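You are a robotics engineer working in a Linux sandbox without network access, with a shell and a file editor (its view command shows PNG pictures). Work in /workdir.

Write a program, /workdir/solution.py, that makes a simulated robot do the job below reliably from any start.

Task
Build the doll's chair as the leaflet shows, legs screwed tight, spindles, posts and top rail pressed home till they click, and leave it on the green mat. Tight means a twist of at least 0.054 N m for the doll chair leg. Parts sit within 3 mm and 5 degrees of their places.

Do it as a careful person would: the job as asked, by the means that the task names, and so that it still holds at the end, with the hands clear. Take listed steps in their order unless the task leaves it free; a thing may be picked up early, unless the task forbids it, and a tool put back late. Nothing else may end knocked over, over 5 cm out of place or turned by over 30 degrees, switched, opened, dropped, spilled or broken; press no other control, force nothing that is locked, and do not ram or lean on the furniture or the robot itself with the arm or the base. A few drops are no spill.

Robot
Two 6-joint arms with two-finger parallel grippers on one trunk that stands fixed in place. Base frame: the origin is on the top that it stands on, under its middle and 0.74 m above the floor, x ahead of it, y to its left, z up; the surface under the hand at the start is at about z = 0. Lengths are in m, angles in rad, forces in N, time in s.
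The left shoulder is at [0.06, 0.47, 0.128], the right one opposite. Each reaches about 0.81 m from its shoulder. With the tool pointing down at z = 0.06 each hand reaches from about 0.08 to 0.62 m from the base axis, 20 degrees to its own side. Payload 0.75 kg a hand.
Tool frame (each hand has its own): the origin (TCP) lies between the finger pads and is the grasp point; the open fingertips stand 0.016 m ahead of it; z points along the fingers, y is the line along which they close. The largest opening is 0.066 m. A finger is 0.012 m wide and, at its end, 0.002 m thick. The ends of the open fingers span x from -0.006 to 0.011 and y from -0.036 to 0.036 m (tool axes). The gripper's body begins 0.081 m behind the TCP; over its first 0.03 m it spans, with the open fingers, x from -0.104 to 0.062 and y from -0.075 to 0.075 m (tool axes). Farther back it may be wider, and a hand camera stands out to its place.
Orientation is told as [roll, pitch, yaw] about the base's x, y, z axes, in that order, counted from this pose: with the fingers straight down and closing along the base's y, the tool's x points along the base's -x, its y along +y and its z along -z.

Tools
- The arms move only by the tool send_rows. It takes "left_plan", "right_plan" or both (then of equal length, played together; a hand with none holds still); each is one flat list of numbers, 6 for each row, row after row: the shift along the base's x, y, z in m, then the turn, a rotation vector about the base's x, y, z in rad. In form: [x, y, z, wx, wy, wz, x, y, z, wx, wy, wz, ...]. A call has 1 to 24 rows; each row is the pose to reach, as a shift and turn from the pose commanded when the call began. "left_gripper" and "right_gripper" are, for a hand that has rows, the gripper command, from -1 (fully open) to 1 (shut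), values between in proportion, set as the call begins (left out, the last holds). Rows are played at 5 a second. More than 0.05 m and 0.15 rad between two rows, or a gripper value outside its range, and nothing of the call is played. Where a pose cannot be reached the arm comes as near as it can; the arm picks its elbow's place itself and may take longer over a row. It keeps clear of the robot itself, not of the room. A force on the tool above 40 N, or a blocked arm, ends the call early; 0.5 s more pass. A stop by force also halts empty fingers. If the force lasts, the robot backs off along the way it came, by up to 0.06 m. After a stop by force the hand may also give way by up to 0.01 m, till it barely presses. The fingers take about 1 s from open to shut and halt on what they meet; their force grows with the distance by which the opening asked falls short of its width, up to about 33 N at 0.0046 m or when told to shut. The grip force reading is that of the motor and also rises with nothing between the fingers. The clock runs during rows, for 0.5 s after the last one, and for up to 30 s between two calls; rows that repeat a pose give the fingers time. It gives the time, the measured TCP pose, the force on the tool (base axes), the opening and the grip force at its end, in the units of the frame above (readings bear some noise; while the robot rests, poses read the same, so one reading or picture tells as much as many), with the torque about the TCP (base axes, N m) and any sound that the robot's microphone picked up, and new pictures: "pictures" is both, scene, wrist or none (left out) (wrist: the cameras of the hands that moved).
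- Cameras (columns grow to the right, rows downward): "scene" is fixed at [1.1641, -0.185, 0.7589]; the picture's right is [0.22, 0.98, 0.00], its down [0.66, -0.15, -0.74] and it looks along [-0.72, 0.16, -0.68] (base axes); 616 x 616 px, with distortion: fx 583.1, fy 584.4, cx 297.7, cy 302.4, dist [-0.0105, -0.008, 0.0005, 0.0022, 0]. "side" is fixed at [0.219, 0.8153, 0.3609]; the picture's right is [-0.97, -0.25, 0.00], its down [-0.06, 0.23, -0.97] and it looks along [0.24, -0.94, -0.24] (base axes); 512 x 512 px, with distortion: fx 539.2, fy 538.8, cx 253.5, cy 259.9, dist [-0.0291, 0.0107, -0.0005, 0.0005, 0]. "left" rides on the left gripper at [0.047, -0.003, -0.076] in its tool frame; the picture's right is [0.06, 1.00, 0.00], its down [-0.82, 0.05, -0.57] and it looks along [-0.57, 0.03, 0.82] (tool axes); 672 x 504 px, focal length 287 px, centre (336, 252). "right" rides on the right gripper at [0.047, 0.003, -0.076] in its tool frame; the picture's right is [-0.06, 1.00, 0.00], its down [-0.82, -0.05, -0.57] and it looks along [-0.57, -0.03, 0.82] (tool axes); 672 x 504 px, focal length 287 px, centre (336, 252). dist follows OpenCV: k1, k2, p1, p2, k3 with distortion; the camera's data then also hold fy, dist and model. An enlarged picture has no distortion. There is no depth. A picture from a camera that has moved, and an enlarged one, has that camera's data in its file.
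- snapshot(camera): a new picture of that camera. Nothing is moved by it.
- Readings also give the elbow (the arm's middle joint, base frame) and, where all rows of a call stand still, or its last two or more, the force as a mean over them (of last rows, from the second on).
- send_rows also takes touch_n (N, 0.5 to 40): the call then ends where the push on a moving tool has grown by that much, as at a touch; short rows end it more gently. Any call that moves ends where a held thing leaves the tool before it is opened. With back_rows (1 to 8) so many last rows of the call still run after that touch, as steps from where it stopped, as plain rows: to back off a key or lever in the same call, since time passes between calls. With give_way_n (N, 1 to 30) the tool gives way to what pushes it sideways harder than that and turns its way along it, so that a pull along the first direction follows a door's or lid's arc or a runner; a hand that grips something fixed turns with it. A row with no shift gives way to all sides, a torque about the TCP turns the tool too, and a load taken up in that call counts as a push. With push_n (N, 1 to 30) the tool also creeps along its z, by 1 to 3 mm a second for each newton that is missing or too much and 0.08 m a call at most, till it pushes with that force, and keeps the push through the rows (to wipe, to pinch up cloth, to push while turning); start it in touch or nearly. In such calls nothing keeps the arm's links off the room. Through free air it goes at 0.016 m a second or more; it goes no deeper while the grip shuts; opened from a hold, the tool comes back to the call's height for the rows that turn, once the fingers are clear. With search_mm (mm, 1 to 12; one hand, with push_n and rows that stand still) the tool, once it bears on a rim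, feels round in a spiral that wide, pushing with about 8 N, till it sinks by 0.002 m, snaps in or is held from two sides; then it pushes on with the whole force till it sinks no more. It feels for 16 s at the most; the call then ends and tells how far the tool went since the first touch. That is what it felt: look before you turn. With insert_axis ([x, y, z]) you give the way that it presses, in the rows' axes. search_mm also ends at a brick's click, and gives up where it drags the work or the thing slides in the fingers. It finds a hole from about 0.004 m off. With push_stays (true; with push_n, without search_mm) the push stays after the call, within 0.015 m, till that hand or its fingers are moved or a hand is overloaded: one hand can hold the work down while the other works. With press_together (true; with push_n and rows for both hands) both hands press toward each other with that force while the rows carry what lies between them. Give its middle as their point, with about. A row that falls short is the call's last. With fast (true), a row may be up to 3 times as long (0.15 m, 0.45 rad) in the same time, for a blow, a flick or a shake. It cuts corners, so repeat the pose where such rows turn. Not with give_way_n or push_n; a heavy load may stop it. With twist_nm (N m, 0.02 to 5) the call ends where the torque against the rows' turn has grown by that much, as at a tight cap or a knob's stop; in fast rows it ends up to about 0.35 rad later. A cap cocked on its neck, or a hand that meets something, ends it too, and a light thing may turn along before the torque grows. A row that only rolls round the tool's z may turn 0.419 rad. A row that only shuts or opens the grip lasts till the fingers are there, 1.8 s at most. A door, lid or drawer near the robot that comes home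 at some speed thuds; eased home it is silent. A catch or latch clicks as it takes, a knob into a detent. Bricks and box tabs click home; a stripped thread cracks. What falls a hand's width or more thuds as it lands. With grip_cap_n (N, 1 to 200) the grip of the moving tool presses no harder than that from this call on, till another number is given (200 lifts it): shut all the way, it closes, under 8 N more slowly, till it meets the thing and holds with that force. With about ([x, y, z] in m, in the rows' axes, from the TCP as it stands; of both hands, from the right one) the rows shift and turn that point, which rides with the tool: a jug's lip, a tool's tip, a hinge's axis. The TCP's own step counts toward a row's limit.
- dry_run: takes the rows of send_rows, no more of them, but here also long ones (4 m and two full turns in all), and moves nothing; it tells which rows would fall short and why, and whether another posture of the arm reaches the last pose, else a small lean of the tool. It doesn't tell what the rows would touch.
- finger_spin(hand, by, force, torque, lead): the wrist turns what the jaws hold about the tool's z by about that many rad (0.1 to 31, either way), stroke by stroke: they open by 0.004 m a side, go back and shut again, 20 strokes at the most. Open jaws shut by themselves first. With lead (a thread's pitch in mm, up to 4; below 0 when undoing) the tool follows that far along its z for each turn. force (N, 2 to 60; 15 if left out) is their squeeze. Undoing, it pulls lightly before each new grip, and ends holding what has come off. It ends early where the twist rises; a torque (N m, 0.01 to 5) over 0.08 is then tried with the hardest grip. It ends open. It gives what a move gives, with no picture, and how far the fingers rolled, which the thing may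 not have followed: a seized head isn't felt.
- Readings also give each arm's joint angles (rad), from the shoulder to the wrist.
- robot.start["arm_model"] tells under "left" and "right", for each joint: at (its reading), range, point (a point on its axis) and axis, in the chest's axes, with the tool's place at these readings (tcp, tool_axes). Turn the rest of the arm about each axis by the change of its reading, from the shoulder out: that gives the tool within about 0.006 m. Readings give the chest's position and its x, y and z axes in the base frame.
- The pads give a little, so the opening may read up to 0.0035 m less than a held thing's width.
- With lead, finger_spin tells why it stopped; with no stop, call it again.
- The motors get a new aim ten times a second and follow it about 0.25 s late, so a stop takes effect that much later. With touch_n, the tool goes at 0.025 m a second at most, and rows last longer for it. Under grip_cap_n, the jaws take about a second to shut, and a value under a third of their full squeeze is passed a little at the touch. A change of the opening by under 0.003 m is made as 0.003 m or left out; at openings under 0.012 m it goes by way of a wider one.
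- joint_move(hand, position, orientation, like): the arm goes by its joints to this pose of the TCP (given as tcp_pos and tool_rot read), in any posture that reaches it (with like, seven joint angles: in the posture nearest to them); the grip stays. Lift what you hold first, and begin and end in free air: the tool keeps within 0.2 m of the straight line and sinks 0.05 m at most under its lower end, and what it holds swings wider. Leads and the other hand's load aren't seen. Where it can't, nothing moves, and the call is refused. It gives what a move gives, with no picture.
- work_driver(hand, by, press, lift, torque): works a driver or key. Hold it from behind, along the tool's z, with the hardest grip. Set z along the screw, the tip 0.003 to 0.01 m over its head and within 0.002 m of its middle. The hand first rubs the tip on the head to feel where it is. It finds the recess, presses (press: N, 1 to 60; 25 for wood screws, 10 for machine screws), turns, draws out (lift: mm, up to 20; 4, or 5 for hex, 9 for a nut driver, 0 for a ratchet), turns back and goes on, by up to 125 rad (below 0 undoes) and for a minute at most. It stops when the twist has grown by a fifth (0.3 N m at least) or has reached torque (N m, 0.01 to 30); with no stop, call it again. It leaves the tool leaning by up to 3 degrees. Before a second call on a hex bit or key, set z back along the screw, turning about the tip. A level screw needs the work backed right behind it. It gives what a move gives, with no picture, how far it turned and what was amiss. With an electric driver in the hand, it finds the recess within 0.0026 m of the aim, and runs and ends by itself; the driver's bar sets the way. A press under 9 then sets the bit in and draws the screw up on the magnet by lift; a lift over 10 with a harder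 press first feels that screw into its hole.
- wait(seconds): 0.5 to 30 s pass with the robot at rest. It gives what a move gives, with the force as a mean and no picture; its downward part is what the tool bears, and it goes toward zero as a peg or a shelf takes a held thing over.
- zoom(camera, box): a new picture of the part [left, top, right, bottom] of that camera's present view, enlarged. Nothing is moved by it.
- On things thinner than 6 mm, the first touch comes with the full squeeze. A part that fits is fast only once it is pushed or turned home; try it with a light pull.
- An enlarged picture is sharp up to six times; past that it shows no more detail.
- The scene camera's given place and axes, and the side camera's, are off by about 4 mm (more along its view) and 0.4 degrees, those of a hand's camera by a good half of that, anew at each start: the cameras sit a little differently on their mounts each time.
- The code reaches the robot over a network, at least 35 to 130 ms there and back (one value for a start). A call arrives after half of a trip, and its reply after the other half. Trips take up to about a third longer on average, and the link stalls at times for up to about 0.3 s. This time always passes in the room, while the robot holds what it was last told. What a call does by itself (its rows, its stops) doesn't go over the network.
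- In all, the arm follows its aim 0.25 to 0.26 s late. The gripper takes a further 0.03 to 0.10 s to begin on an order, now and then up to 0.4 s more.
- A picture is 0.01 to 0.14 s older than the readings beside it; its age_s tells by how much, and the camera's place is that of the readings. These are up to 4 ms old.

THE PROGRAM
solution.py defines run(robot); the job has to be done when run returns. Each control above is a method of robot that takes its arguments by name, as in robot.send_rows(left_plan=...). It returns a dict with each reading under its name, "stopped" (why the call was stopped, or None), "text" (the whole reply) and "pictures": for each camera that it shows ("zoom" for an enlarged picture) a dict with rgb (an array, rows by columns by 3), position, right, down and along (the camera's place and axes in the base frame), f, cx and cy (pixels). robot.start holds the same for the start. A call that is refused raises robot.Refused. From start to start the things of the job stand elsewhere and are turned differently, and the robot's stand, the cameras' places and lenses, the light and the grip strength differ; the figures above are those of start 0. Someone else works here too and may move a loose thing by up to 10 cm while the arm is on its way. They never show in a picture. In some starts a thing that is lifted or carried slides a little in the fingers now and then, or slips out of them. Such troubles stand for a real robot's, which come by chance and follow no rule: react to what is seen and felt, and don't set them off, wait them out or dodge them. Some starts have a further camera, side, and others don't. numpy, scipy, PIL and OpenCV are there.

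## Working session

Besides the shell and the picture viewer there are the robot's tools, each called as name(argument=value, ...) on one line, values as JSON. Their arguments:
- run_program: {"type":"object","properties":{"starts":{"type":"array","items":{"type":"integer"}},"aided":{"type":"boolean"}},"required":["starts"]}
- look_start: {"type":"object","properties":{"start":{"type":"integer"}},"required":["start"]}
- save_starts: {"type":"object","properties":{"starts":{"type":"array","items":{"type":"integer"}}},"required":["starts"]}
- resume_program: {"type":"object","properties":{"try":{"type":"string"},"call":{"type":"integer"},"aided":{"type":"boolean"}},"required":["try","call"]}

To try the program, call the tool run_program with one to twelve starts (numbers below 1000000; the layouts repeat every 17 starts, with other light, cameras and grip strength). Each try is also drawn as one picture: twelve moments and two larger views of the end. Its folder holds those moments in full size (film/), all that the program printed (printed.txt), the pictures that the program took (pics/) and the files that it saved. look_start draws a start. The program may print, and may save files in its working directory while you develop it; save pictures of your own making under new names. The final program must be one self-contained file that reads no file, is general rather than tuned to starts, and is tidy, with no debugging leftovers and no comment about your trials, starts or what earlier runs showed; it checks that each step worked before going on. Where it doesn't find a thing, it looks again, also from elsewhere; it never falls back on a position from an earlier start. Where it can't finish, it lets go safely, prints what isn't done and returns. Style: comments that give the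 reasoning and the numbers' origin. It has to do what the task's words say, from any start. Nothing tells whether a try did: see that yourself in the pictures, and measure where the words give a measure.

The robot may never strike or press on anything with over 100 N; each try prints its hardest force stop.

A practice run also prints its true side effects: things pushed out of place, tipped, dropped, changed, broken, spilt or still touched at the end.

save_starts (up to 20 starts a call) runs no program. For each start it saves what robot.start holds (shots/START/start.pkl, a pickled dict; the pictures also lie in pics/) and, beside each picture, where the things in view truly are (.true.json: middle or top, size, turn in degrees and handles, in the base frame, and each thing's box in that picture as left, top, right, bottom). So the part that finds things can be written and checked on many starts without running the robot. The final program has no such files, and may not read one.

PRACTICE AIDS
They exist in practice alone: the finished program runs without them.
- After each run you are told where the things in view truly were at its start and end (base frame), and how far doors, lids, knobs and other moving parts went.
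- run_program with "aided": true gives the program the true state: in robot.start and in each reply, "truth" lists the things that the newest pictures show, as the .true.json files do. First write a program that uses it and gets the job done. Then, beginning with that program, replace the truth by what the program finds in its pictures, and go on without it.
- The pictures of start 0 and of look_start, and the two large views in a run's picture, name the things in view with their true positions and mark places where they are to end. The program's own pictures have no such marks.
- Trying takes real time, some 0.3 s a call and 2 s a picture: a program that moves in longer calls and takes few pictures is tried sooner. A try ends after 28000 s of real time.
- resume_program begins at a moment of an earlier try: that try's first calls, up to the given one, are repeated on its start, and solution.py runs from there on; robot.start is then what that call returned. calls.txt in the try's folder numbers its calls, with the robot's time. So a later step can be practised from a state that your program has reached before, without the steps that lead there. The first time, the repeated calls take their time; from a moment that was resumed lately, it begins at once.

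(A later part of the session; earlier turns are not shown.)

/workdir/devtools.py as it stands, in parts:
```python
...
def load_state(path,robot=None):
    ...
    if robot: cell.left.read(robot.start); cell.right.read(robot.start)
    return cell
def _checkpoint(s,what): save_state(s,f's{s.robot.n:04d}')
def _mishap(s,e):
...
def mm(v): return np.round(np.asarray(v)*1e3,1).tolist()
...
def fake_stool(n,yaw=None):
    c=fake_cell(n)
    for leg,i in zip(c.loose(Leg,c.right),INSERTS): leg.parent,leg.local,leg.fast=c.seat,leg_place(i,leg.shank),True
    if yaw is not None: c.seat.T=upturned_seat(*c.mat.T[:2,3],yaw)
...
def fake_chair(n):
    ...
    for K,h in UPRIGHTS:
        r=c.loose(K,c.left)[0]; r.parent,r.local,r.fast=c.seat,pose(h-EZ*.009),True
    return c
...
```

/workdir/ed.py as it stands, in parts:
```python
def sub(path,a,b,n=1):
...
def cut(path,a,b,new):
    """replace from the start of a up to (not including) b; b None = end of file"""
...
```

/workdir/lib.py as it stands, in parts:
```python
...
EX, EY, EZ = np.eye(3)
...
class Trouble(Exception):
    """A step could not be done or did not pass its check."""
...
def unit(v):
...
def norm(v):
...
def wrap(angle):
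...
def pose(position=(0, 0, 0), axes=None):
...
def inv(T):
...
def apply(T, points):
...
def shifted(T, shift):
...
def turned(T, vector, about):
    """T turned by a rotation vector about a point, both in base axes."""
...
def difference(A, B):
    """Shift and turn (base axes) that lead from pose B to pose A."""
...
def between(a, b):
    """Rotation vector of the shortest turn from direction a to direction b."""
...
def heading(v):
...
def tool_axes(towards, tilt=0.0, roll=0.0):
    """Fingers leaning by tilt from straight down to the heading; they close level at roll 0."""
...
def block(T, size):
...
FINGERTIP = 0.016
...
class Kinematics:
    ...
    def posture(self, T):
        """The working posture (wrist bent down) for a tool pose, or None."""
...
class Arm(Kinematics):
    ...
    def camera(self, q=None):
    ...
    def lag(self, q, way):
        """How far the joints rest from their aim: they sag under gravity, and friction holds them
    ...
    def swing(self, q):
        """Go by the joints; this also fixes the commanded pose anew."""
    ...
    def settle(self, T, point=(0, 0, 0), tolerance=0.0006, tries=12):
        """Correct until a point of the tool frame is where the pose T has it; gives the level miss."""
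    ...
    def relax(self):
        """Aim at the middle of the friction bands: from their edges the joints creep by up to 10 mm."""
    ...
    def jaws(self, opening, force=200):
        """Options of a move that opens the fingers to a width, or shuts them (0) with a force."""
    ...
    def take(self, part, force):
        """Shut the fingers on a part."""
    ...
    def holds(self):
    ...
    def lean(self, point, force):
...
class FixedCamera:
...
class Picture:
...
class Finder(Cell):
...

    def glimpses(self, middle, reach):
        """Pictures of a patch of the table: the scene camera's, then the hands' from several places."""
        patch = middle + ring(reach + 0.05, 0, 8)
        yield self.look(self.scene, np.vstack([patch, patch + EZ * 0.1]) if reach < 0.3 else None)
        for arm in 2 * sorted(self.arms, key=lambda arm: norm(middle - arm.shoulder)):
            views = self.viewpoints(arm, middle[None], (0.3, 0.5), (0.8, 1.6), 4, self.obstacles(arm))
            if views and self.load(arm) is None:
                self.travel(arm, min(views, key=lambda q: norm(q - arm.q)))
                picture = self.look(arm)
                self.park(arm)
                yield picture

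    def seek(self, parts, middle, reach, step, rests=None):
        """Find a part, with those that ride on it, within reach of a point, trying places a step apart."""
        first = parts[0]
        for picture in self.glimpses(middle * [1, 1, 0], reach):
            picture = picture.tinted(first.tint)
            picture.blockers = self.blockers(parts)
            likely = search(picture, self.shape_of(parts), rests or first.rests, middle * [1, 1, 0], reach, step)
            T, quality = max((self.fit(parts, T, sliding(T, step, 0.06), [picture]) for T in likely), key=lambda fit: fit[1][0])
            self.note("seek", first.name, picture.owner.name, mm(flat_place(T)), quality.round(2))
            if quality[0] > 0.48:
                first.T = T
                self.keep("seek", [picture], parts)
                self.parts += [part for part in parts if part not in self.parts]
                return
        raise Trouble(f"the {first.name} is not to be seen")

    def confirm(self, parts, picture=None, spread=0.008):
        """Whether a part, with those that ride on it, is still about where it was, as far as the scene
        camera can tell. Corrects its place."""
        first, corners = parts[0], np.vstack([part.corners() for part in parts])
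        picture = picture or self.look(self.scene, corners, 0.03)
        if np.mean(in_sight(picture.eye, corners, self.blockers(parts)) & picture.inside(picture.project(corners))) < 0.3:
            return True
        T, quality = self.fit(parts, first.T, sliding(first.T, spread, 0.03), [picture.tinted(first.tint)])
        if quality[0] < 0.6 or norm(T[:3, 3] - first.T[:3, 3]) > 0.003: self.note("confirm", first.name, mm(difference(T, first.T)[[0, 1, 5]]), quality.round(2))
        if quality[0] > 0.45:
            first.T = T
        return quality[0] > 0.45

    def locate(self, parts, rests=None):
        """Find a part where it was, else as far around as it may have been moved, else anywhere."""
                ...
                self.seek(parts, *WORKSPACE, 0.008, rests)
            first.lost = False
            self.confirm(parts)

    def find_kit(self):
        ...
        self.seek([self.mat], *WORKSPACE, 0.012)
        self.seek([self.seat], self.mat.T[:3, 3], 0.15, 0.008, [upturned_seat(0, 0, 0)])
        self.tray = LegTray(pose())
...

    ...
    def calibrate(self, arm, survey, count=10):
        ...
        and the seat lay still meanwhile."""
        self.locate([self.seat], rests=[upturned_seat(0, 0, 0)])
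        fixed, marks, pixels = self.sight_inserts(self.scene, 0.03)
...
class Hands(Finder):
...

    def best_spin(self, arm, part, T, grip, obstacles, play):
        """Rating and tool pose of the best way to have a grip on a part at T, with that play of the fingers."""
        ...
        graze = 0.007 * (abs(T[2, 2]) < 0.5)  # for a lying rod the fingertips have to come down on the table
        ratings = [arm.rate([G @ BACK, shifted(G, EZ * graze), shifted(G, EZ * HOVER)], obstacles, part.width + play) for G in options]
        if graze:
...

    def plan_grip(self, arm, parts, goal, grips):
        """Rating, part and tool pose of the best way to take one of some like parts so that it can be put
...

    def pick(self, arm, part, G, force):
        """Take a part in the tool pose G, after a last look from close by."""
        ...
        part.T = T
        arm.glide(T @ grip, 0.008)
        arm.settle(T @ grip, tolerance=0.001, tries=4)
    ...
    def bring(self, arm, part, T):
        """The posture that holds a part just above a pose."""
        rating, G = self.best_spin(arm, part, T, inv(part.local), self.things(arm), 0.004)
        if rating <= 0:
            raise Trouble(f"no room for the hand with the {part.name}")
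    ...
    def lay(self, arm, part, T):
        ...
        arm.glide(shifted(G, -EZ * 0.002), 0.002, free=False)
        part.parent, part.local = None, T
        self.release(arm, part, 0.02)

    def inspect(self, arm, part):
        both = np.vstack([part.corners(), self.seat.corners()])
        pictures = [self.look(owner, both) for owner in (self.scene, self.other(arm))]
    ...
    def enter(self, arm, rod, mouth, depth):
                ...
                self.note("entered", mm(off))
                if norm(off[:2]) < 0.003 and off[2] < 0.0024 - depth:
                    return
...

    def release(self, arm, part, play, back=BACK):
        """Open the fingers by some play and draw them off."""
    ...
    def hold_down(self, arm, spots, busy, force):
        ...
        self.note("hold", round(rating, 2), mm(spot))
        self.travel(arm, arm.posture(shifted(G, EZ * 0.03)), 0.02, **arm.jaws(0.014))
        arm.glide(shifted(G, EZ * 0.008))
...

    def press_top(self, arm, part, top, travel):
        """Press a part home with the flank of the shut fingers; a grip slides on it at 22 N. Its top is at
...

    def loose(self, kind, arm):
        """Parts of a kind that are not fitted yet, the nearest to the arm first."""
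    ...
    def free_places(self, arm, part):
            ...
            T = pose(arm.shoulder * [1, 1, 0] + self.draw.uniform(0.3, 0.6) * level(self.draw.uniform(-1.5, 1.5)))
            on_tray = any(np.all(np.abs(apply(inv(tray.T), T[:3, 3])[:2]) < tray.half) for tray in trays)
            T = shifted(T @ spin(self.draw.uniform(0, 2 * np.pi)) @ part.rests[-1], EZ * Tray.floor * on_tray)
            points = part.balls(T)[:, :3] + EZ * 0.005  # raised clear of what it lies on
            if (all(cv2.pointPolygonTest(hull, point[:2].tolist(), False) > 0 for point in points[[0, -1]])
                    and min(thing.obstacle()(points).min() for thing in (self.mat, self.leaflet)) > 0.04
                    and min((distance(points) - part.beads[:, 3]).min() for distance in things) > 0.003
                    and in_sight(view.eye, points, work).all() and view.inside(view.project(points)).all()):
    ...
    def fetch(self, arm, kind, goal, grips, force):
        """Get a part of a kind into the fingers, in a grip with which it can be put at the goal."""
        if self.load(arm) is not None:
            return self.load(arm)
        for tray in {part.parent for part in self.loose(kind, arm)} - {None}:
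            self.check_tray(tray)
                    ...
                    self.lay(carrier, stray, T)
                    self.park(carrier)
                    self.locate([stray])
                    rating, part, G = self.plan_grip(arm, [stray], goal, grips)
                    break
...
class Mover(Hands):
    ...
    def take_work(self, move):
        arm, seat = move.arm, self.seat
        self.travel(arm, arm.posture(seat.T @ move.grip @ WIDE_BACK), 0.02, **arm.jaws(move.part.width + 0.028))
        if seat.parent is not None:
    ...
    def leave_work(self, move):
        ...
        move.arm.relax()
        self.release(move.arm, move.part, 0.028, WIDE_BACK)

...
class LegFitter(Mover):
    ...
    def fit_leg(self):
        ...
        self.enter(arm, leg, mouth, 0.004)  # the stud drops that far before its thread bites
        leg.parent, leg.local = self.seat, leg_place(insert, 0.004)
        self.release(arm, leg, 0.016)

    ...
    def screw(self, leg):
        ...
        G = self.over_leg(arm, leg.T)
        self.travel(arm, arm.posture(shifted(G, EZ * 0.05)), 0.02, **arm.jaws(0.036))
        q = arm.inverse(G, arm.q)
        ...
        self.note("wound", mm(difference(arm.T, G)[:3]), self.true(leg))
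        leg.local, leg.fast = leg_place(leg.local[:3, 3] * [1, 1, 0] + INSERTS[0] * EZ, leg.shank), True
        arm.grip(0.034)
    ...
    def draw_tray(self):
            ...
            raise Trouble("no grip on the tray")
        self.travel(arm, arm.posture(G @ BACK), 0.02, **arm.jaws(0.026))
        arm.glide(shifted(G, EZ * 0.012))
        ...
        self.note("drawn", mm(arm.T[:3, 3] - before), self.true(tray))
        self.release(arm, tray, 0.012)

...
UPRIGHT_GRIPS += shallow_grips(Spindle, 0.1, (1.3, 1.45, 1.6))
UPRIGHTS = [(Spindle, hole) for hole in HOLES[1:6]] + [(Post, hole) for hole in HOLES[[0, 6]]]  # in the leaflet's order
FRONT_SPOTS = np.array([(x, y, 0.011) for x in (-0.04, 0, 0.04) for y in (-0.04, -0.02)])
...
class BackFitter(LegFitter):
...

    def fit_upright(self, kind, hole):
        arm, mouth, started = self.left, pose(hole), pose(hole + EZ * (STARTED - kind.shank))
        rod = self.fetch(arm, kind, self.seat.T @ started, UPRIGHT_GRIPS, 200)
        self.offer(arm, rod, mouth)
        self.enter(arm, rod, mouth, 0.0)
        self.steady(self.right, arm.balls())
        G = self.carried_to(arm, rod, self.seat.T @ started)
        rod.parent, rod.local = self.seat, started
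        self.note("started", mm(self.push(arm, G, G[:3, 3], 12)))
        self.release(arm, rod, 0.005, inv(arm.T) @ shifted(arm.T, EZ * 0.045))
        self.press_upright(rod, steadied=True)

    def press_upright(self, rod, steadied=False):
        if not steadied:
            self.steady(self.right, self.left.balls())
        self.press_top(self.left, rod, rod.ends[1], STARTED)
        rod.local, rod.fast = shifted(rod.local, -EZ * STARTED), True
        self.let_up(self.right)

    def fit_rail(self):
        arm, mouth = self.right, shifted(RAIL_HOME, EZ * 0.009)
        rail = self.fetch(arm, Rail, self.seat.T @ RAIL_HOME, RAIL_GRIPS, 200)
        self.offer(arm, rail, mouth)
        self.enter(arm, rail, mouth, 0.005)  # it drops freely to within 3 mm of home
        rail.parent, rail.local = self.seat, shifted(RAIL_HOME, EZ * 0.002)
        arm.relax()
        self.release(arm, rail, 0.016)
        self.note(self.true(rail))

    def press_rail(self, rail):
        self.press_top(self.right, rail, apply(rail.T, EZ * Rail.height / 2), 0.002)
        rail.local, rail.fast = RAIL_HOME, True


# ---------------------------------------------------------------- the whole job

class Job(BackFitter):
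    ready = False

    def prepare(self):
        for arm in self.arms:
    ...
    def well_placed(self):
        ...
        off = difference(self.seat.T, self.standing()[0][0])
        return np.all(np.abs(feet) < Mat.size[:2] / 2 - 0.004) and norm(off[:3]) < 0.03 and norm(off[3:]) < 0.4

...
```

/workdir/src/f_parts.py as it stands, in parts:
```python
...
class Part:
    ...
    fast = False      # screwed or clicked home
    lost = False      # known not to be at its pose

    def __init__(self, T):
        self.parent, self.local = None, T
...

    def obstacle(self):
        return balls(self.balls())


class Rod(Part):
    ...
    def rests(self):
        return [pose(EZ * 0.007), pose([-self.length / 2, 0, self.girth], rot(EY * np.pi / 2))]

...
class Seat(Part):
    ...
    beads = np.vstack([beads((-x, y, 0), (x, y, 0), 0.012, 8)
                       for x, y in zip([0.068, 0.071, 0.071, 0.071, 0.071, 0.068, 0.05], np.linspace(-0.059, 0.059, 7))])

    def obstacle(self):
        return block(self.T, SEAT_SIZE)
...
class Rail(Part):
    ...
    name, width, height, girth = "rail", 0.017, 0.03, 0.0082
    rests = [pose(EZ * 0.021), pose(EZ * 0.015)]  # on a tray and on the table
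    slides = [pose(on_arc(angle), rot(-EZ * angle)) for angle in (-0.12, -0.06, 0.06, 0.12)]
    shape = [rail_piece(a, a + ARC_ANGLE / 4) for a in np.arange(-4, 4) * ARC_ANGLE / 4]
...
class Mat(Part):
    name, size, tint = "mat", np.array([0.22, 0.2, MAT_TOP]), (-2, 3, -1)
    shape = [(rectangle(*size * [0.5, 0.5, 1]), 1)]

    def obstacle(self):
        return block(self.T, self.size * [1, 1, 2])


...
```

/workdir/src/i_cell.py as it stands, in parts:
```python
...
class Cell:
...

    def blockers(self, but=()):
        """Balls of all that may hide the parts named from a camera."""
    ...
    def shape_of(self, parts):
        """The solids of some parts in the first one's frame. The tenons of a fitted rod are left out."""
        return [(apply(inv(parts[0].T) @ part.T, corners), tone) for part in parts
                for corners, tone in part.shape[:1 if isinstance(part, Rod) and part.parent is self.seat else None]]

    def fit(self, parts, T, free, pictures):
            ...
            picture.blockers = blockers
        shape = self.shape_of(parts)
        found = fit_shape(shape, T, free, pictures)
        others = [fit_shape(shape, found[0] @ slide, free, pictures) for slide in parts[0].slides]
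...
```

```bash
cd /workdir
python3 - <<'E'
from ed import *
# ---- parts
sub('src/f_parts.py','''    lost = False      # known not to be at its pose
''','''    lost = False      # known not to be at its pose
    home = None       # its pose in the seat's frame when it is fast
''')
sub('src/f_parts.py',"return [pose(EZ * 0.007), pose([-self","return [pose(EZ * 0.001), pose([-self")
sub('src/f_parts.py',"    rests = [pose(EZ * 0.021), pose(EZ * 0.015)]  # on a tray and on the table\n","    rests = [pose(EZ * height / 2)]\n")
sub('src/f_parts.py','''    name, size, tint = "mat", np.array([0.22, 0.2, MAT_TOP]), (-2, 3, -1)
    shape = [(rectangle(*size * [0.5, 0.5, 1]), 1)]

    def obstacle(self):
        return block(self.T, self.size * [1, 1, 2])
''','''    name, half, floor, tint = "mat", np.array([0.11, 0.1]), MAT_TOP, (-2, 3, -1)
    shape = [(rectangle(*half, floor), 1)]

    def obstacle(self):
        return block(self.T, 2 * np.r_[self.half, self.floor])
''')
sub('src/f_parts.py','''
    def obstacle(self):
        pieces =''','''    beads = np.c_[apply(sheet, [(x, y, -0.01) for x in np.linspace(-0.19, 0.19, 11) for y in np.linspace(-0.12, 0.125, 8)]),
                  np.full(88, 0.026)]

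    def obstacle(self):
        pieces =''')
sub('src/f_parts.py','''    def obstacle(self):
        return block(self.T, SEAT_SIZE)
''','''    rests = [pose(EZ * SEAT_SIZE[2] / 2, FLIPPED)]

    def obstacle(self):
        return block(self.T, SEAT_SIZE)
''')
sub('src/f_parts.py','''0.059, 7))])

    rests''','''0.059, 7))])
    rests''')
# ---- cell
sub('src/i_cell.py','''The tenons of a fitted rod are left out."""''','''The tip of a fitted rod is left out."""''')
sub('src/i_cell.py',"part.shape[:1 if isinstance","part.shape[:2 if isinstance")
sub('src/i_cell.py','''        shape = self.shape_of(parts)
''','''        if len(parts) == 1 and isinstance(parts[0], Rod):  # a turn about its own axis does not show
            free = free - np.outer(np.r_[0, 0, 0, T[:3, 2]], T[:3, 2] @ free[3:])
        shape = self.shape_of(parts)
''')
sub('src/i_cell.py','''    def blockers(self''','''    def floor(self, point):
        """Height of the mat or the tray's floor under a point, else of the table."""
        return max([part.floor for part in self.parts if isinstance(part, (Mat, Tray))
                    and np.all(np.abs(apply(inv(part.T), point)[:2]) < part.half)], default=0.0)

    def blockers(self''')
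# ---- finder
cut('src/i_find.py',"    def glimpses(","    def locate(",'''    def glimpses(self, middle, reach):
        """Pictures of a patch of the table: the scene camera's, then the hands' from several places."""
        patch = middle + ring(reach + 0.05, 0, 8)
        yield self.look(self.scene, np.vstack([patch, patch + EZ * 0.1]) if reach < 0.3 else None)
        for arm in 2 * sorted(self.arms, key=lambda arm: norm(middle - arm.shoulder)):
            views = self.viewpoints(arm, middle[None], (0.3, 0.5), (0.8, 1.6), 4, self.obstacles(arm))
            if views and self.load(arm) is None:
                self.travel(arm, min(views, key=lambda q: norm(q - arm.q)))
                yield self.look(arm)
                self.park(arm)

    def corners_at(self, parts, T):
        return apply(T, np.vstack([corners for corners, _ in self.shape_of(parts)]))

    def share_in_view(self, parts, T, picture):
        corners = self.corners_at(parts, T)
        return np.mean(in_sight(picture.eye, corners, self.blockers(parts)) & picture.inside(picture.project(corners)))

    def match(self, parts, T, picture, spread):
        """Whether an enlarged picture shows a part, with those that ride on it, about at T. If it does,
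        that is its place from now on."""
        first, picture = parts[0], picture.tinted(parts[0].tint)
        T, quality = self.fit(parts, T, sliding(T, spread, 0.03), [picture])
        if quality[0] < 0.55 and isinstance(first, (Rod, Rail)) and first.parent is None:  # an end may lie on a rim
            tipped = self.fit(parts, T, freedoms(T, np.diag([spread, spread, 0.003]), np.eye(3) * 0.12), [picture])
            T, quality = tipped if tipped[1][0] > 0.6 else (T, quality)
        self.note("match", first.name, picture.owner.name, mm(difference(T, first.T)), quality.round(2))
        if quality[0] > 0.45:
            first.T, first.lost = T, False
        return quality[0] > 0.45

    def seek(self, parts, middle, reach, step, rests=None):
        """Find a part, with those that ride on it, within reach of a point, trying places a step apart."""
        first, middle = parts[0], middle * [1, 1, 0]
        for picture in self.glimpses(middle, reach):
            picture, fits = picture.tinted(first.tint), []
            picture.blockers = self.blockers(parts + [self.leaflet])
            for T in search(picture, self.shape_of(parts), rests or first.rests, middle, reach, step):
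                ray, rise = picture.eye - T[:3, 3], 0 if isinstance(first, (Mat, Tray, Leaflet)) else self.floor(T[:3, 3])
                T = shifted(T, ray * rise / ray[2])
                if self.share_in_view(parts, T, picture) > 0.4:
                    fits.append(self.fit(parts, T, sliding(T, step, 0.06), [picture]))
            for T, quality in sorted(fits, key=lambda fit: -fit[1][0])[:3]:
                self.note("seek", first.name, picture.owner.name, mm(flat_place(T)), quality.round(2))
                if self.match(parts, T, self.look(picture.owner, self.corners_at(parts, T), 0.03), 0.004):
                    self.keep("seek", [picture], parts)
                    self.parts += [part for part in parts if part not in self.parts]
                    return
        raise Trouble(f"the {first.name} is not to be seen")

    def confirm(self, parts, picture=None, spread=0.008):
        """Whether a part, with those that ride on it, is still about where it was, as far as the scene
        camera can tell. Corrects its place."""
        T = parts[0].T
        picture = picture or self.look(self.scene, self.corners_at(parts, T), 0.03)
        return self.share_in_view(parts, T, picture) < 0.3 or self.match(parts, T, picture, spread)

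''')
sub('src/i_find.py','''            first.lost = False
            self.confirm(parts)
''','')
sub('src/i_find.py',"self.mat.T[:3, 3], 0.15, 0.008, [upturned_seat(0, 0, 0)])","self.mat.T[:3, 3], 0.15, 0.008)")
sub('src/i_find.py',"self.locate([self.seat], rests=[upturned_seat(0, 0, 0)])","self.locate([self.seat])")
# ---- skills
cut('src/j_skills.py',"    def pick(","        arm.glide(T @ grip, 0.008)",'''    def approach(self, arm, T, opening, margin=0.02):
        """Bring the empty hand to a pose, with its fingers that far open."""
        self.put_aside(arm)
        self.travel(arm, arm.posture(T), margin, **arm.jaws(opening))

    def pick(self, arm, part, G, force):
        """Take a part in the tool pose G, after a last look from close by."""
        grip, ray = inv(part.T) @ G, unit(part.T[:3, 3] - self.scene.camera()[:3, 3])
        self.approach(arm, G @ BACK, part.width + 0.02, 0.03)
        pictures = [self.look(owner, part.corners(), 0.025) for owner in (arm, self.scene)]
        # A part that is astray may lie on something: one camera could not tell that from lying farther off.
        tip, depths = (0.005, [0]) if isinstance(part.parent, Tray) else (0.06, [0, 0.015, -0.015, -0.035])
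        free = freedoms(part.T, np.diag([0.006, 0.006, 0.001 + 0.08 * tip]), np.diag([tip, tip, 0.05]))
        T, quality = max((self.fit([part], shifted(part.T, ray * depth), free, pictures) for depth in depths), key=lambda fit: fit[1].mean())
        self.note("pick", part.name, mm(difference(T, part.T)), quality.round(2))
        self.keep("pick", pictures, [part], T)
        if quality.mean() < 0.42:
            raise Trouble(f"the {part.name} is not where it was")
        moved, part.T = difference(T, part.T), T
        if norm(moved[:3]) > 0.018 or norm(moved[3:]) > 0.2:
            raise Trouble(f"the {part.name} needs another grip")
''')
sub('src/j_skills.py','''    def inspect(self''','''    def put_aside(self, arm):
        """Lay down what a hand holds, if anything."""
        part, best = self.load(arm), (0.0, None)
        if part is None:
            return
        for T in itertools.islice(self.free_places(arm, part), 200):
            best = max(best, (self.best_spin(arm, part, T, inv(part.local), self.things(arm), 0.02, 0.008)[0], T), key=lambda b: b[0])
            if best[0] > 0.7:
                break
        if best[1] is None:
            raise Trouble(f"no place to lay the {part.name} down")
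        self.lay(arm, part, best[1])

    def inspect(self''')
cut('src/j_skills.py',"    def best_spin(","    def plan_grip(",'''    def best_spin(self, arm, part, T, grip, obstacles, play, drop=0.0):
        """Rating and tool pose of the best way to have a grip on a part at T, with that play of the fingers.
        To let go of a rod, the fingertips may keep it from the table by a drop."""
        options = [T @ spin(angle) @ grip for angle in part.spins]
        lying = abs(T[2, 2]) < 0.5  # then the fingertips have to come down on the table
        if lying:
            options = [G for G in options if G[2, 3] + FINGERTIP * G[2, 2] > T[2, 3] - part.girth - 0.001 - drop] or [None]
        rated = [(arm.rate([G @ BACK, shifted(G, EZ * (0.007 + drop) * lying), shifted(G, EZ * HOVER)], obstacles, part.width + play), G)
                 for G in options if G is not None]
        return max(rated, key=lambda r: r[0], default=(-9.0, None))

''')
sub('src/j_skills.py'," - 0.001 - drop] or [None]"," - 0.001 - drop]")
sub('src/j_skills.py',"for G in options if G is not None]","for G in options]")
sub('src/j_skills.py',"inv(part.local), self.things(arm), 0.004)\n        if rating <= 0:","inv(part.local), self.things(arm), 0.004, 0.008)\n        if rating <= 0:")
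sub('src/j_skills.py','''        part.parent, part.local = None, T
        self.release(arm, part, 0.02)
''','''        part.parent, part.local = None, T
        self.release(arm, 0.02)
        self.park(arm)
        self.locate([part])
''')
sub('src/j_skills.py','''                    self.park(carrier)
                    self.locate([stray])
''','')
sub('src/j_skills.py',"def release(self, arm, part, play","def release(self, arm, play")
sub('src/j_work.py',"self.release(move.arm, move.part, 0.028","self.release(move.arm, 0.028")
sub('src/k_job.py',"self.release(arm, leg, ","self.release(arm, "); sub('src/k_job.py',"self.release(arm, tray, ","self.release(arm, ")
sub('src/k_job.py',"self.release(arm, rod, ","self.release(arm, "); sub('src/k_job.py',"self.release(arm, rail, ","self.release(arm, ")
sub('src/j_skills.py',"if norm(off[:2]) < 0.003 and off[2] < 0.0024 - depth:","if norm(off[:2]) < (0.005 if depth else 0.003) and off[2] < 0.0024 - depth:")
sub('src/j_skills.py',"self.travel(arm, arm.posture(shifted(G, EZ * 0.03)), 0.02, **arm.jaws(0.014))","self.approach(arm, shifted(G, EZ * 0.03), 0.014)")
cut('src/j_skills.py',"    def press_top(","    def loose(",'''    def press_top(self, arm, part, top):
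        """Press on a point of a part with the flank of the shut fingers; a grip slides on it at 22 N. Tells
        whether it clicked."""
        obstacles, options = self.things(arm, [part]), []
        for tilt, angle in itertools.product((1.2, 1.3), ROUND):
            axes = tool_axes(heading(arm.T[:3, 2]) + angle, tilt)
            G = pose(top - axes @ FLANK, axes)
            rating = min(arm.rate([shifted(G, EZ * 0.02), G], obstacles, 0.0), 0.5) * (1 - 0.2 * abs(wrap(angle)))
            options.append((rating, G))
        rating, G = max(options, key=lambda option: option[0])
        if rating <= 0:
            raise Trouble(f"no room to press the {part.name}")
        self.approach(arm, shifted(G, EZ * 0.015), 0, 0.01)
        arm.settle(shifted(G, EZ * 0.004), FLANK, 0.001, 4)
        arm.glide(G, 0.002, free=False)
        clicks = self.clicks
        sunk = self.push(arm, G, top, 48)
        self.note("pressed", round(rating, 2), mm(sunk), self.clicks - clicks, self.true(part))
        arm.glide(shifted(G, EZ * 0.02))
        return self.clicks > clicks

''')
cut('src/j_skills.py',"            on_tray = any(","            points = part.balls(T)",'''            T = shifted(T @ spin(self.draw.uniform(0, 2 * np.pi)) @ part.rests[-1], EZ * self.floor(T[:3, 3]))
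''')
sub('src/j_skills.py',"for distance in things) > 0.003","for distance in things) > 0.003")
sub('src/j_skills.py','''        if self.load(arm) is not None:
            return self.load(arm)
''','''        held = self.load(arm)
        if isinstance(held, kind) and self.best_spin(arm, held, goal, inv(held.local), self.things(arm), 0.004)[0] > 0.1:
            return held
        for hand in self.arms:
            self.put_aside(hand)
''')
sub('src/j_work.py',"self.travel(arm, arm.posture(seat.T @ move.grip @ WIDE_BACK), 0.02, **arm.jaws(move.part.width + 0.028))","self.approach(arm, seat.T @ move.grip @ WIDE_BACK, move.part.width + 0.028)")
sub('src/k_job.py',"self.travel(arm, arm.posture(shifted(G, EZ * 0.05)), 0.02, **arm.jaws(0.036))","self.approach(arm, shifted(G, EZ * 0.05), 0.036)")
sub('src/k_job.py',"self.travel(arm, arm.posture(G @ BACK), 0.02, **arm.jaws(0.026))","self.approach(arm, G @ BACK, 0.026)")
sub('src/k_job.py',"Mat.size[:2] / 2","Mat.half")
sub('src/k_job.py',"leg.parent, leg.local = self.seat, leg_place(insert, 0.004)","leg.parent, leg.local, leg.home = self.seat, leg_place(insert, 0.004), leg_place(insert, leg.shank)")
sub('src/k_job.py',"leg.local, leg.fast = leg_place(leg.local[:3, 3] * [1, 1, 0] + INSERTS[0] * EZ, leg.shank), True","leg.local, leg.fast = leg.home, True")
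cut('src/k_job.py',"    def fit_upright(",None,'''    def fit_upright(self, kind, hole):
        arm, mouth, started = self.left, pose(hole), pose(hole + EZ * (STARTED - kind.shank))
        rod = self.fetch(arm, kind, self.seat.T @ started, UPRIGHT_GRIPS, 200)
        self.offer(arm, rod, mouth)
        self.enter(arm, rod, mouth, 0.0)
        self.steady(self.right, arm.balls())
        G, clicks = self.carried_to(arm, rod, self.seat.T @ started), self.clicks
        rod.parent, rod.local, rod.home = self.seat, started, shifted(started, -EZ * STARTED)
        self.push(arm, G, G[:3, 3], 12)
        self.release(arm, 0.005, inv(arm.T) @ shifted(arm.T, EZ * 0.045))
        clicked = self.clicks > clicks or self.press_top(arm, rod, rod.ends[1])
        self.let_up(self.right)
        self.judge(rod, clicked)

    def press_again(self, part):
        self.inspect_back([part])
        if isinstance(part, Rail):
            return self.press_rail(part)
        self.approach(self.left, shifted(self.left.T, EZ * 0.001), 0)
        self.steady(self.right, self.left.balls())
        clicked = self.press_top(self.left, part, part.ends[1])
        self.let_up(self.right)
        self.judge(part, clicked)

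    def judge(self, part, clicked):
        """A click between two calls goes unheard. Then a part that has borne the full push must be seen
        at its home height."""
        if clicked:
            part.local = part.home
        else:
            self.inspect_back([part])
            if part.local[2, 3] > part.home[2, 3] + 0.0012:
                raise Trouble(f"the {part.name} does not click home")
        part.fast = True

    def inspect_back(self, parts):
        """Measure how high some parts of the back stand and how they lean."""
        self.park(self.right)
        self.watch(self.left, np.vstack([part.balls()[::4, :3] for part in parts]), self.work, self.right.balls())
        pictures = self.look_at_work()
        if not self.place_work(pictures):
            raise Trouble("the chair is not where it was")
        for part in parts:
            foot = apply(part.T, EZ * 0.005) if isinstance(part, Rod) else apply(self.seat.T, HOLES[3])
            T, quality = self.fit([part], part.T, freedoms(part.T, [EZ * 0.002], [EX * 0.025, EY * 0.025], foot), pictures)
            self.note("back", part.name, mm(difference(inv(self.seat.T) @ T, part.home)[2]), mm(0.12 * (inv(self.seat.T) @ T)[:2, 2]), quality.round(2))
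            if quality.max() < 0.35:
                part.attach(None)
                part.lost, part.fast = True, False
                raise Trouble(f"the {part.name} is not in its place")
            part.T = T
            part.fast &= part.local[2, 3] < part.home[2, 3] + 0.003

    def straighten(self, rod):
        """Take an upright by its top with the very fingertips, and set it plumb."""
        arm, obstacles = self.left, self.things(self.left, [rod])
        rating, G = max((self.best_spin(arm, rod, rod.T, grip, obstacles, 0.006) for grip in TIP_GRIPS), key=lambda r: r[0])
        self.note("straighten", round(rating, 2))
        if rating < -0.3:  # a brush of a neighbour only makes that lean
            raise Trouble(f"no room to straighten the {rod.name}")
        self.approach(arm, G @ BACK, rod.width + 0.006)
        arm.glide(G @ pose(-EZ * 0.015))
        arm.settle(G @ pose(-EZ * 0.012), tolerance=0.001, tries=4)
        arm.glide(G, 0.003)
        arm.take(rod, 15)
        across = arm.T[:3, 1] * (arm.T[:3, 1] @ (arm.T[:3, 3] - G[:3, 3]))  # shutting has centred it in the fingers
        G = turned(shifted(arm.T, -across), between(rod.T[:3, 2], EZ), apply(rod.T, EZ * 0.005))
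        arm.glide(G, 0.002, free=False)
        arm.settle(G, tolerance=0.0005, tries=5)
        arm.relax()
        rod.local = rod.home
        self.release(arm, 0.006)

    def true_up(self):
        """Pressing leaves uprights leaning by up to 5 mm, and the rail's holes catch a tenon from 2 mm
        off. Tells whether all are still home."""
        rods = [part for part in self.work if isinstance(part, (Spindle, Post))]
        for limit in (0.0014, 0.0016, 0.0018):
            self.inspect_back(rods)
            leaning = [rod for rod in rods if rod.length * norm(rod.local[:2, 2]) > limit]
            if not leaning or not all(rod.fast for rod in rods):
                break
            for rod in leaning:
                self.straighten(rod)
        return all(rod.fast for rod in rods)

    def fit_rail(self):
        arm, mouth = self.right, shifted(RAIL_HOME, EZ * 0.009)
        if not self.true_up():
            return
        self.park(self.left)
        rail = self.fetch(arm, Rail, self.seat.T @ RAIL_HOME, RAIL_GRIPS, 200)
        self.offer(arm, rail, mouth)
        self.enter(arm, rail, mouth, 0.005)  # it drops freely to within 3 mm of home
        rail.parent, rail.local, rail.home = self.seat, shifted(RAIL_HOME, EZ * 0.002), RAIL_HOME
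        arm.relax()
        self.release(arm, 0.016)
        self.note(self.true(rail))
        self.press_rail(rail)

    def press_rail(self, rail):
        self.judge(rail, self.press_top(self.right, rail, apply(rail.T, EZ * Rail.height / 2)))


# ---------------------------------------------------------------- the whole job

STOOL_RESTS = Seat.rests + [pose(EZ * (STOOL_HEIGHT - SEAT_SIZE[2] / 2))]


class Job(BackFitter):
    ready = done = False
    tangled = unsure = False  # after a trouble: the hands may touch something, things may have moved

    def prepare(self):
        for arm in self.arms:
            arm.swing(arm.q - [0, 0.04, 0, 0, 0, 0])
            self.travel(arm, np.r_[arm.q[0], PARKED[1:]])  # up first, as nothing is known yet of what stands about
            self.park(arm)
        self.find_kit()
        self.calibrate_arms()
        self.take_stock()
        self.ready, self.unsure = True, False

    def well_placed(self):
        """Whether the chair has all its feet on the mat and its back to the left arm."""
        feet = apply(inv(self.mat.T) @ self.seat.T, INSERTS)[:, :2]
        off = difference(self.seat.T, self.standing()[0][0])
        return np.all(np.abs(feet) < Mat.half - 0.004) and norm(off[:3]) < 0.03 and norm(off[3:]) < 0.4

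    def shift_chair(self):
        self.locate([self.mat])
        self.move_work(self.arms, self.edge_grips(), self.standing())

    def finish(self):
        for arm in self.arms:
            self.park(arm)
        self.locate([self.mat])
        if not self.place_work(self.look_at_work()):
            raise Trouble("the chair does not look as it should")
        self.done = self.well_placed()

    def free_hands(self):
        """Draw the hands off whatever they touch. They keep a load that they still hold."""
        for arm in sorted(self.arms, key=lambda arm: arm.squeeze < 5):
            load = self.load(arm)
            if load is not None and not arm.holds():
                load.attach(None)
                load.lost, arm.bias, load = True, arm.unloaded, None
            if load is None and arm.opening > 0.004:
                arm.grip(min(arm.opening + (0.005 if arm.opening < 0.013 else 0.02), 0.066))
            for way in (EZ,) if load or arm.opening < 0.004 else (-arm.T[:3, 2], EZ):
                T = shifted(arm.T, way * 0.04)
                if arm.straight(arm.T, T, arm.q):
                    arm.glide(T, 0.006, free=False)
                    break
            arm.swing(arm.q - arm.lag(arm.q, arm.way))  # after a stop, the commanded pose is not known
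        self.tangled = False

    def look_round(self):
        for arm in self.arms:
            self.park(arm)
        self.locate(self.work, None if self.loose(Leg, self.right) else STOOL_RESTS)
        self.take_stock()
        self.unsure = False

    def put_work_down(self):
        arm = self.seat.parent
        self.park(self.other(arm))
        self.place_aloft()
        goals = [(upturned_seat(*self.mat.T[:2, 3], yaw), 0.5) for yaw in ROUND] + ([] if self.loose(Leg, arm) else self.standing())
        move = self.plan_move([arm], [(inv(self.seat.local), Seat if arm.grasp > 0.019 else Leg, 1)], goals)
        if move is None:
            raise Trouble("no way to put the work down")
        self.carry_work(move)
        self.set_down(move)

    def next_step(self):
        """What is due now, in words and as a call, going by what is known of the work."""
        started = next((part for part in self.work[1:] if not part.fast), None)
        if self.tangled:
            return "freeing the hands", self.free_hands
        if not self.ready:
            return "finding the parts", self.prepare
        if self.seat.parent is not None:
            return "putting the work down", self.put_work_down
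        if self.unsure:
            return "looking how things stand", self.look_round
        if isinstance(started, Leg):
            return "screwing a leg tight", lambda: self.screw(started)
        if self.loose(Leg, self.right):
            return "fitting a leg", self.fit_leg
        if self.seat.T[2, 2] < -0.9:
            return "standing the stool up", self.stand_up
        if not self.well_placed():
            return "standing the chair on the mat", self.shift_chair
        if started is not None:
            return f"pressing the {started.name} home", lambda: self.press_again(started)
        for kind, hole in UPRIGHTS:
            if self.vacant(hole):
                return f"fitting a {kind.name}", lambda: self.fit_upright(kind, hole)
        if self.loose(Rail, self.right):
            return "fitting the top rail", self.fit_rail
        return "taking the last look", self.finish

    def attempt(self, what, step):
        self.note("==", what)
        try:
            step()
        except Exception as trouble:  # whatever it is, the hands must not be left as they are
            print(f"While {what}: {trouble}")
            self.mishap(trouble)
            self.tangled = self.unsure = True
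            return False
        self.checkpoint(what)
        return True

    def let_go(self, arm):
        """The last resort: lower a hand's load to the table where it is, as far as the arm reaches, and open."""
        gap = min(part.corners()[:, 2].min() for part in self.parts if part.rides_with(arm))
        lower = [shifted(arm.T, -EZ * drop) for drop in np.linspace(gap - 0.01, 0, 12)]
        arm.glide(next(T for T in lower if arm.straight(arm.T, T, arm.q)), 0.003, free=False)
        self.load(arm).attach(None)
        self.release(arm, 0.02)

    def give_up(self):
        self.attempt("freeing the hands", self.free_hands)
        for arm in self.arms:
            if self.load(arm) is not None:
                self.attempt("laying the load down", self.put_work_down if self.seat.parent is arm else lambda: self.put_aside(arm))
            if self.load(arm) is not None:
                self.attempt("letting go", lambda: self.let_go(arm))
            self.attempt("clearing the hands", lambda: self.park(arm))
        wanted = collections.Counter(leg=4, spindle=5, post=2, rail=1)
        wanted.subtract(part.name for part in self.work[1:] if part.fast)
        left = [f"{name}s to fit: {count}" for name, count in wanted.items() if count]
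        print("Not done:", "; ".join(left + ["the finished chair was not seen standing on the mat"]))

    def build(self):
        failures = collections.Counter()
        for _ in range(150):  # 20 steps do the job when nothing goes wrong
            what, step = self.next_step()
            stage = what, len(self.work)
            failures[stage] += not self.attempt(what, step)
            if self.done:
                return print("The chair is built and stands on the mat.")
            if failures[stage] > 5:
                break
        self.give_up()


def run(robot):
    Job(robot).build()
''')
sub('src/k_job.py',"UPRIGHTS = [","TIP_GRIPS = [rod_grip(0.111, tilt, 0.011) for tilt in (0.8, 1.0, 1.2, 1.4)]\nUPRIGHTS = [")
sub('src/k_job.py',"        self.approach(self.left, shifted(self.left.T, EZ * 0.001), 0)\n","")
sub('devtools.py',"leg.parent,leg.local,leg.fast=c.seat,leg_place(i,leg.shank),True","leg.parent,leg.local,leg.fast=c.seat,leg_place(i,leg.shank),True; leg.home=leg.local")
sub('devtools.py',"r.parent,r.local,r.fast=c.seat,pose(h-EZ*.009),True","r.parent,r.local,r.fast=c.seat,pose(h-EZ*.009),True; r.home=r.local")
sub('devtools.py',"    return cell\ndef _checkpoint","    for p in cell.work[1:]:\n        if p.home is None and p.fast: p.home=p.local\n    return cell\ndef _checkpoint")
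E
python3 build.py && python3 -m pyflakes lib.py 2>/dev/null | head; cat > e2.py <<'E'
import sys; sys.path.insert(0,'/workdir')
from devtools import *
@guarded
def run(robot):
    c=load_state('036_start14/s1128',robot)
    c.build()
    rail=c.work[-1]
    for a in (0,.5,-.5):
        top=apply(rail.T,on_arc(a)+EZ*.015); c.note('again',a,c.press_top(c.right,rail,top))
    c.park(c.right)
E
cp e2.py solution.py
```

```text
(no output)
```

resume_program(try="036_start14", call=1128, aided=true)

```text
start 14: the program ran to its end; ended at 1836 s after 192 calls; force stops 0; side effects: none; picture: runs/038_start14/film.png
truly, at the start (base frame, m): green mat top [0.424, -0.069, 0.005], turned 136.0 degrees; doll chair seat middle [0.424, -0.069, 0.016], turned 136.0 degrees; doll chair leg middle [0.71, -0.213, 0.074], turned 144.0 degrees; doll chair leg middle [0.637, -0.161, 0.074], turned 144.0 degrees; doll chair leg middle [0.666, -0.274, 0.074], turned 144.0 degrees; doll chair leg middle [0.593, -0.221, 0.074], turned 144.0 degrees; corner post middle [0.254, 0.081, 0.069], turned 132.0 degrees; thin spindle middle [0.331, 0.131, 0.069], turned 132.0 degrees; thin spindle middle [0.297, 0.168, 0.069], turned 132.0 degrees; thin spindle middle [0.214, 0.125, 0.069], turned 132.0 degrees; thin spindle middle [0.263, 0.204, 0.069], turned 132.0 degrees; thin spindle middle [0.229, 0.241, 0.069], turned 132.0 degrees; corner post middle [0.173, 0.169, 0.069], turned 132.0 degrees; top rail middle [0.583, -0.309, 0.021], turned -25.0 degrees; spindle tray middle [0.229, 0.139, 0.008], turned 132.0 degrees; leaflet middle [0.152, -0.264, 0.133], turned 144.0 degrees
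truly, at the end (base frame, m): green mat top [0.42, -0.071, 0.005], turned 136.0 degrees; doll chair seat middle [0.41, -0.049, 0.141], turned 34.0 degrees; doll chair leg middle [0.485, -0.056, 0.071], turned 23.0 degrees; doll chair leg middle [0.43, 0.013, 0.071], turned -127.0 degrees; doll chair leg middle [0.344, -0.046, 0.071], turned -90.0 degrees; doll chair leg middle [0.389, -0.122, 0.071], turned 37.0 degrees; corner post middle [0.442, 0.017, 0.205], turned 154.0 degrees; thin spindle middle [0.397, 0.006, 0.205], turned 142.0 degrees; thin spindle middle [0.378, -0.004, 0.205], turned 131.0 degrees; thin spindle middle [0.418, 0.013, 0.205], turned 144.0 degrees; thin spindle middle [0.348, -0.034, 0.205], turned 130.0 degrees; thin spindle middle [0.362, -0.017, 0.205], turned 142.0 degrees; corner post middle [0.336, -0.056, 0.205], turned -104.0 degrees; top rail middle [0.385, -0.014, 0.273], turned 34.0 degrees; leaflet middle [0.152, -0.264, 0.133], turned 144.0 degrees; leg tray middle [0.624, -0.256, 0.008], turned 144.0 degrees
The chair is built and stands on the mat.
```

```bash
cd /workdir && grep -v "discs" runs/038_start14/notes.txt | cut -c1-130 | awk '!/push/ || NR%2'
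```

```text
[0 1555s] == fitting the top rail
[5 1566s] work [-0.2, -0.3, 0.0, 0.0, 0.0, -0.1] 0.69 0
[5 1566s] back spindle -0.1 [0.1, 0.4] [0.84 0.9 ]
[5 1566s] back spindle -0.4 [-0.3, 0.1] [0.85 0.83]
[5 1566s] back spindle -0.2 [-0.2, 0.1] [0.84 0.8 ]
[5 1566s] back spindle -0.1 [-0.1, 0.1] [0.85 0.83]
[5 1566s] back post -0.2 [6.2, -1.8] [0.76 0.85]
[5 1566s] back spindle -0.2 [-0.5, -0.6] [0.81 0.84]
[5 1566s] back post -0.1 [0.3, 0.9] [0.75 0.64]
[5 1566s] straighten 1.0
[23 1595s] work [0.2, 0.7, 0.0, 0.0, 0.0, 2.2] 0.77 0
[23 1595s] back spindle -0.2 [0.2, 0.3] [0.83 0.81]
[23 1595s] back spindle -0.4 [-0.2, 0.1] [0.85 0.84]
[23 1595s] back spindle -0.3 [-0.2, 0.2] [0.84 0.78]
[23 1595s] back spindle -0.2 [-0.1, 0.2] [0.85 0.8 ]
[23 1595s] back post -0.1 [1.5, -4.2] [0.64 0.82]
[23 1595s] back spindle -0.2 [-0.6, 0.1] [0.75 0.81]
[23 1595s] back post -0.0 [0.3, 0.8] [0.76 0.71]
[23 1595s] straighten 1.0
[45 1634s] work [1.1, 1.0, 0.0, 0.0, 0.0, -7.8] 0.73 0
[45 1634s] back spindle 0.1 [0.5, -0.0] [0.82 0.57]
[45 1634s] back spindle -1.2 [1.5, -1.8] [0.84 0.69]
[45 1634s] back spindle -0.0 [0.2, -0.1] [0.84 0.77]
[45 1634s] back spindle -0.1 [0.4, -0.4] [0.85 0.71]
[45 1634s] back post -2.0 [-0.2, -0.2] [0.66 0.76]
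[45 1634s] back spindle -1.0 [1.3, -2.2] [0.77 0.55]
[45 1634s] back post -0.0 [-0.1, 1.0] [0.74 0.78]
[45 1634s] straighten 0.15
[62 1667s] straighten 0.31
[79 1700s] match rail scene [0.0, 0.0, 0.0, 0.0, 0.0, -0.1] [0.77]
[79 1700s] fetch rail 0.58
[82 1704s] pick rail [4.4, 0.7, 6.5, 2.3, -0.5, 3.7] [0.58 0.65]
[95 1729s] work [0.2, 0.4, 0.0, 0.0, 0.0, -7.3] 0.72 0
[96 1729s] held [1.3, 1.6, 0.2, -1.3, -7.3, 72.9] [0.76 0.65 0.52]
[102 1738s] push 3 [0.3, -0.5, -0.3, -5.5, 0.7, -0.6] [1.6 4.1 0. ]
[104 1740s] push 9 [2.1, 0.1, 1.1, 4.3, -4.6, -3.5] [2.4 5.5 6. ]
[106 1741s] enter [0.5, 5.0] [-1.8, 0.9, -5.0]
[108 1741s] work [-1.5, 0.3, 0.0, 0.0, 0.0, 17.6] 0.8 0
[109 1741s] held [-0.5, -0.2, -0.2, -0.5, -3.2, 7.2] [0.68 0.59 0.52]
[109 1741s] entered [0.6, 0.8, -5.3]
[113 1747s] ([0.387, -0.012, 0.274], 34.0, 0, [0.259, 0.289])
[117 1753s] push 3 [0.8, 1.3, -1.1, 2.4, 7.5, -2.8] [0.1 1.7 4.9]
[119 1754s] push 9 [0.8, 1.8, -1.0, -0.7, -3.9, 5.5] [-1.6 -3.2  8.4]
   >> 120 send_rows ['heard: snap']
[120 1755s] push 12 [-0.0, 0.7, -0.1, -0.0, -3.6, 7.4] [-1.2 -4.4 10.5]
[123 1757s] pressed 0.5 -0.1 1 ([0.388, -0.013, 0.273], 34.0, 0, [0.258, 0.288])
[124 1758s] == taking the last look
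[129 1772s] match mat scene [-2.2, -1.9, 0.0, 0.0, 0.0, -0.2] [0.94]
[130 1772s] work [-0.8, 0.3, 0.0, 0.0, 0.0, 1.7] 0.82 0
[136 1782s] push 6 [0.2, -0.2, -2.0, 1.6, 5.7, 0.6] [-1.3 -5.3  6.2]
[138 1784s] push 12 [0.5, -0.6, -1.8, -0.7, 0.9, -1.1] [-0.9 -1.4 14.7]
[140 1785s] push 18 [0.8, -1.9, -1.6, -5.6, -4.7, -3.3] [ 0.5  2.2 21.6]
[142 1787s] push 24 [0.5, -0.0, -1.6, -2.0, -5.1, -3.0] [ 1.6  5.1 29.3]
[144 1788s] push 30 [0.7, 0.9, -1.5, 1.8, -8.5, 4.2] [-0.6 -0.1 32.6]
[148 1791s] pressed 0.5 -1.2 0 ([0.388, -0.013, 0.273], 34.0, 0, [0.258, 0.288])
[149 1793s] again 0 False
[154 1799s] push 3 [-0.2, -0.2, -2.0, -3.6, 5.3, 0.5] [ 4.7 11.8  7.4]
[156 1800s] push 9 [0.1, 0.7, -1.8, -3.6, -0.8, 2.3] [1.8 3.3 8. ]
[158 1802s] push 15 [0.2, 0.9, -1.6, -8.2, -6.2, 1.1] [ 3.4  5.9 14.2]
[160 1803s] push 21 [0.5, 1.2, -1.5, -5.7, -6.6, 1.6] [ 2.   0.5 16.9]
[162 1805s] push 27 [0.9, 1.0, -1.5, -2.2, -5.0, 3.0] [ 2.6  7.5 27.2]
[164 1806s] push 33 [1.0, 0.9, -1.3, 4.6, -5.7, 1.6] [-1.1 -5.4 26.1]
[166 1808s] push 39 [0.6, 0.5, -1.3, 1.2, -3.4, 1.3] [-1.  -3.2 34.1]
[169 1810s] pressed 0.5 -1.3 0 ([0.387, -0.014, 0.273], 34.0, 0, [0.258, 0.288])
[170 1812s] again 0.5 False
[177 1820s] push 6 [-0.9, -0.1, -0.7, -0.8, 5.7, 1.8] [ 1.1  4.6 11.2]
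[179 1821s] push 12 [-0.6, 0.3, -0.6, -1.5, -1.3, 1.8] [ 1.4 -2.7 12.8]
[181 1823s] push 18 [-0.5, 0.2, -0.5, -8.6, -2.4, -0.9] [ 2.6  4.7 21.5]
[183 1824s] push 24 [0.3, 0.9, -0.4, -3.3, -4.1, 0.0] [ 1.7 -2.2 23.9]
[185 1826s] push 30 [0.4, 1.0, -0.0, 1.4, -4.6, -1.9] [ 1.  -6.6 27.3]
[187 1827s] push 36 [0.5, 0.8, -0.0, -1.2, -5.4, 3.6] [ 1.1 -7.5 33.8]
[190 1829s] pressed 0.5 -0.0 0 ([0.385, -0.013, 0.273], 34.0, 0, [0.258, 0.288])
[191 1831s] again -0.5 False
```

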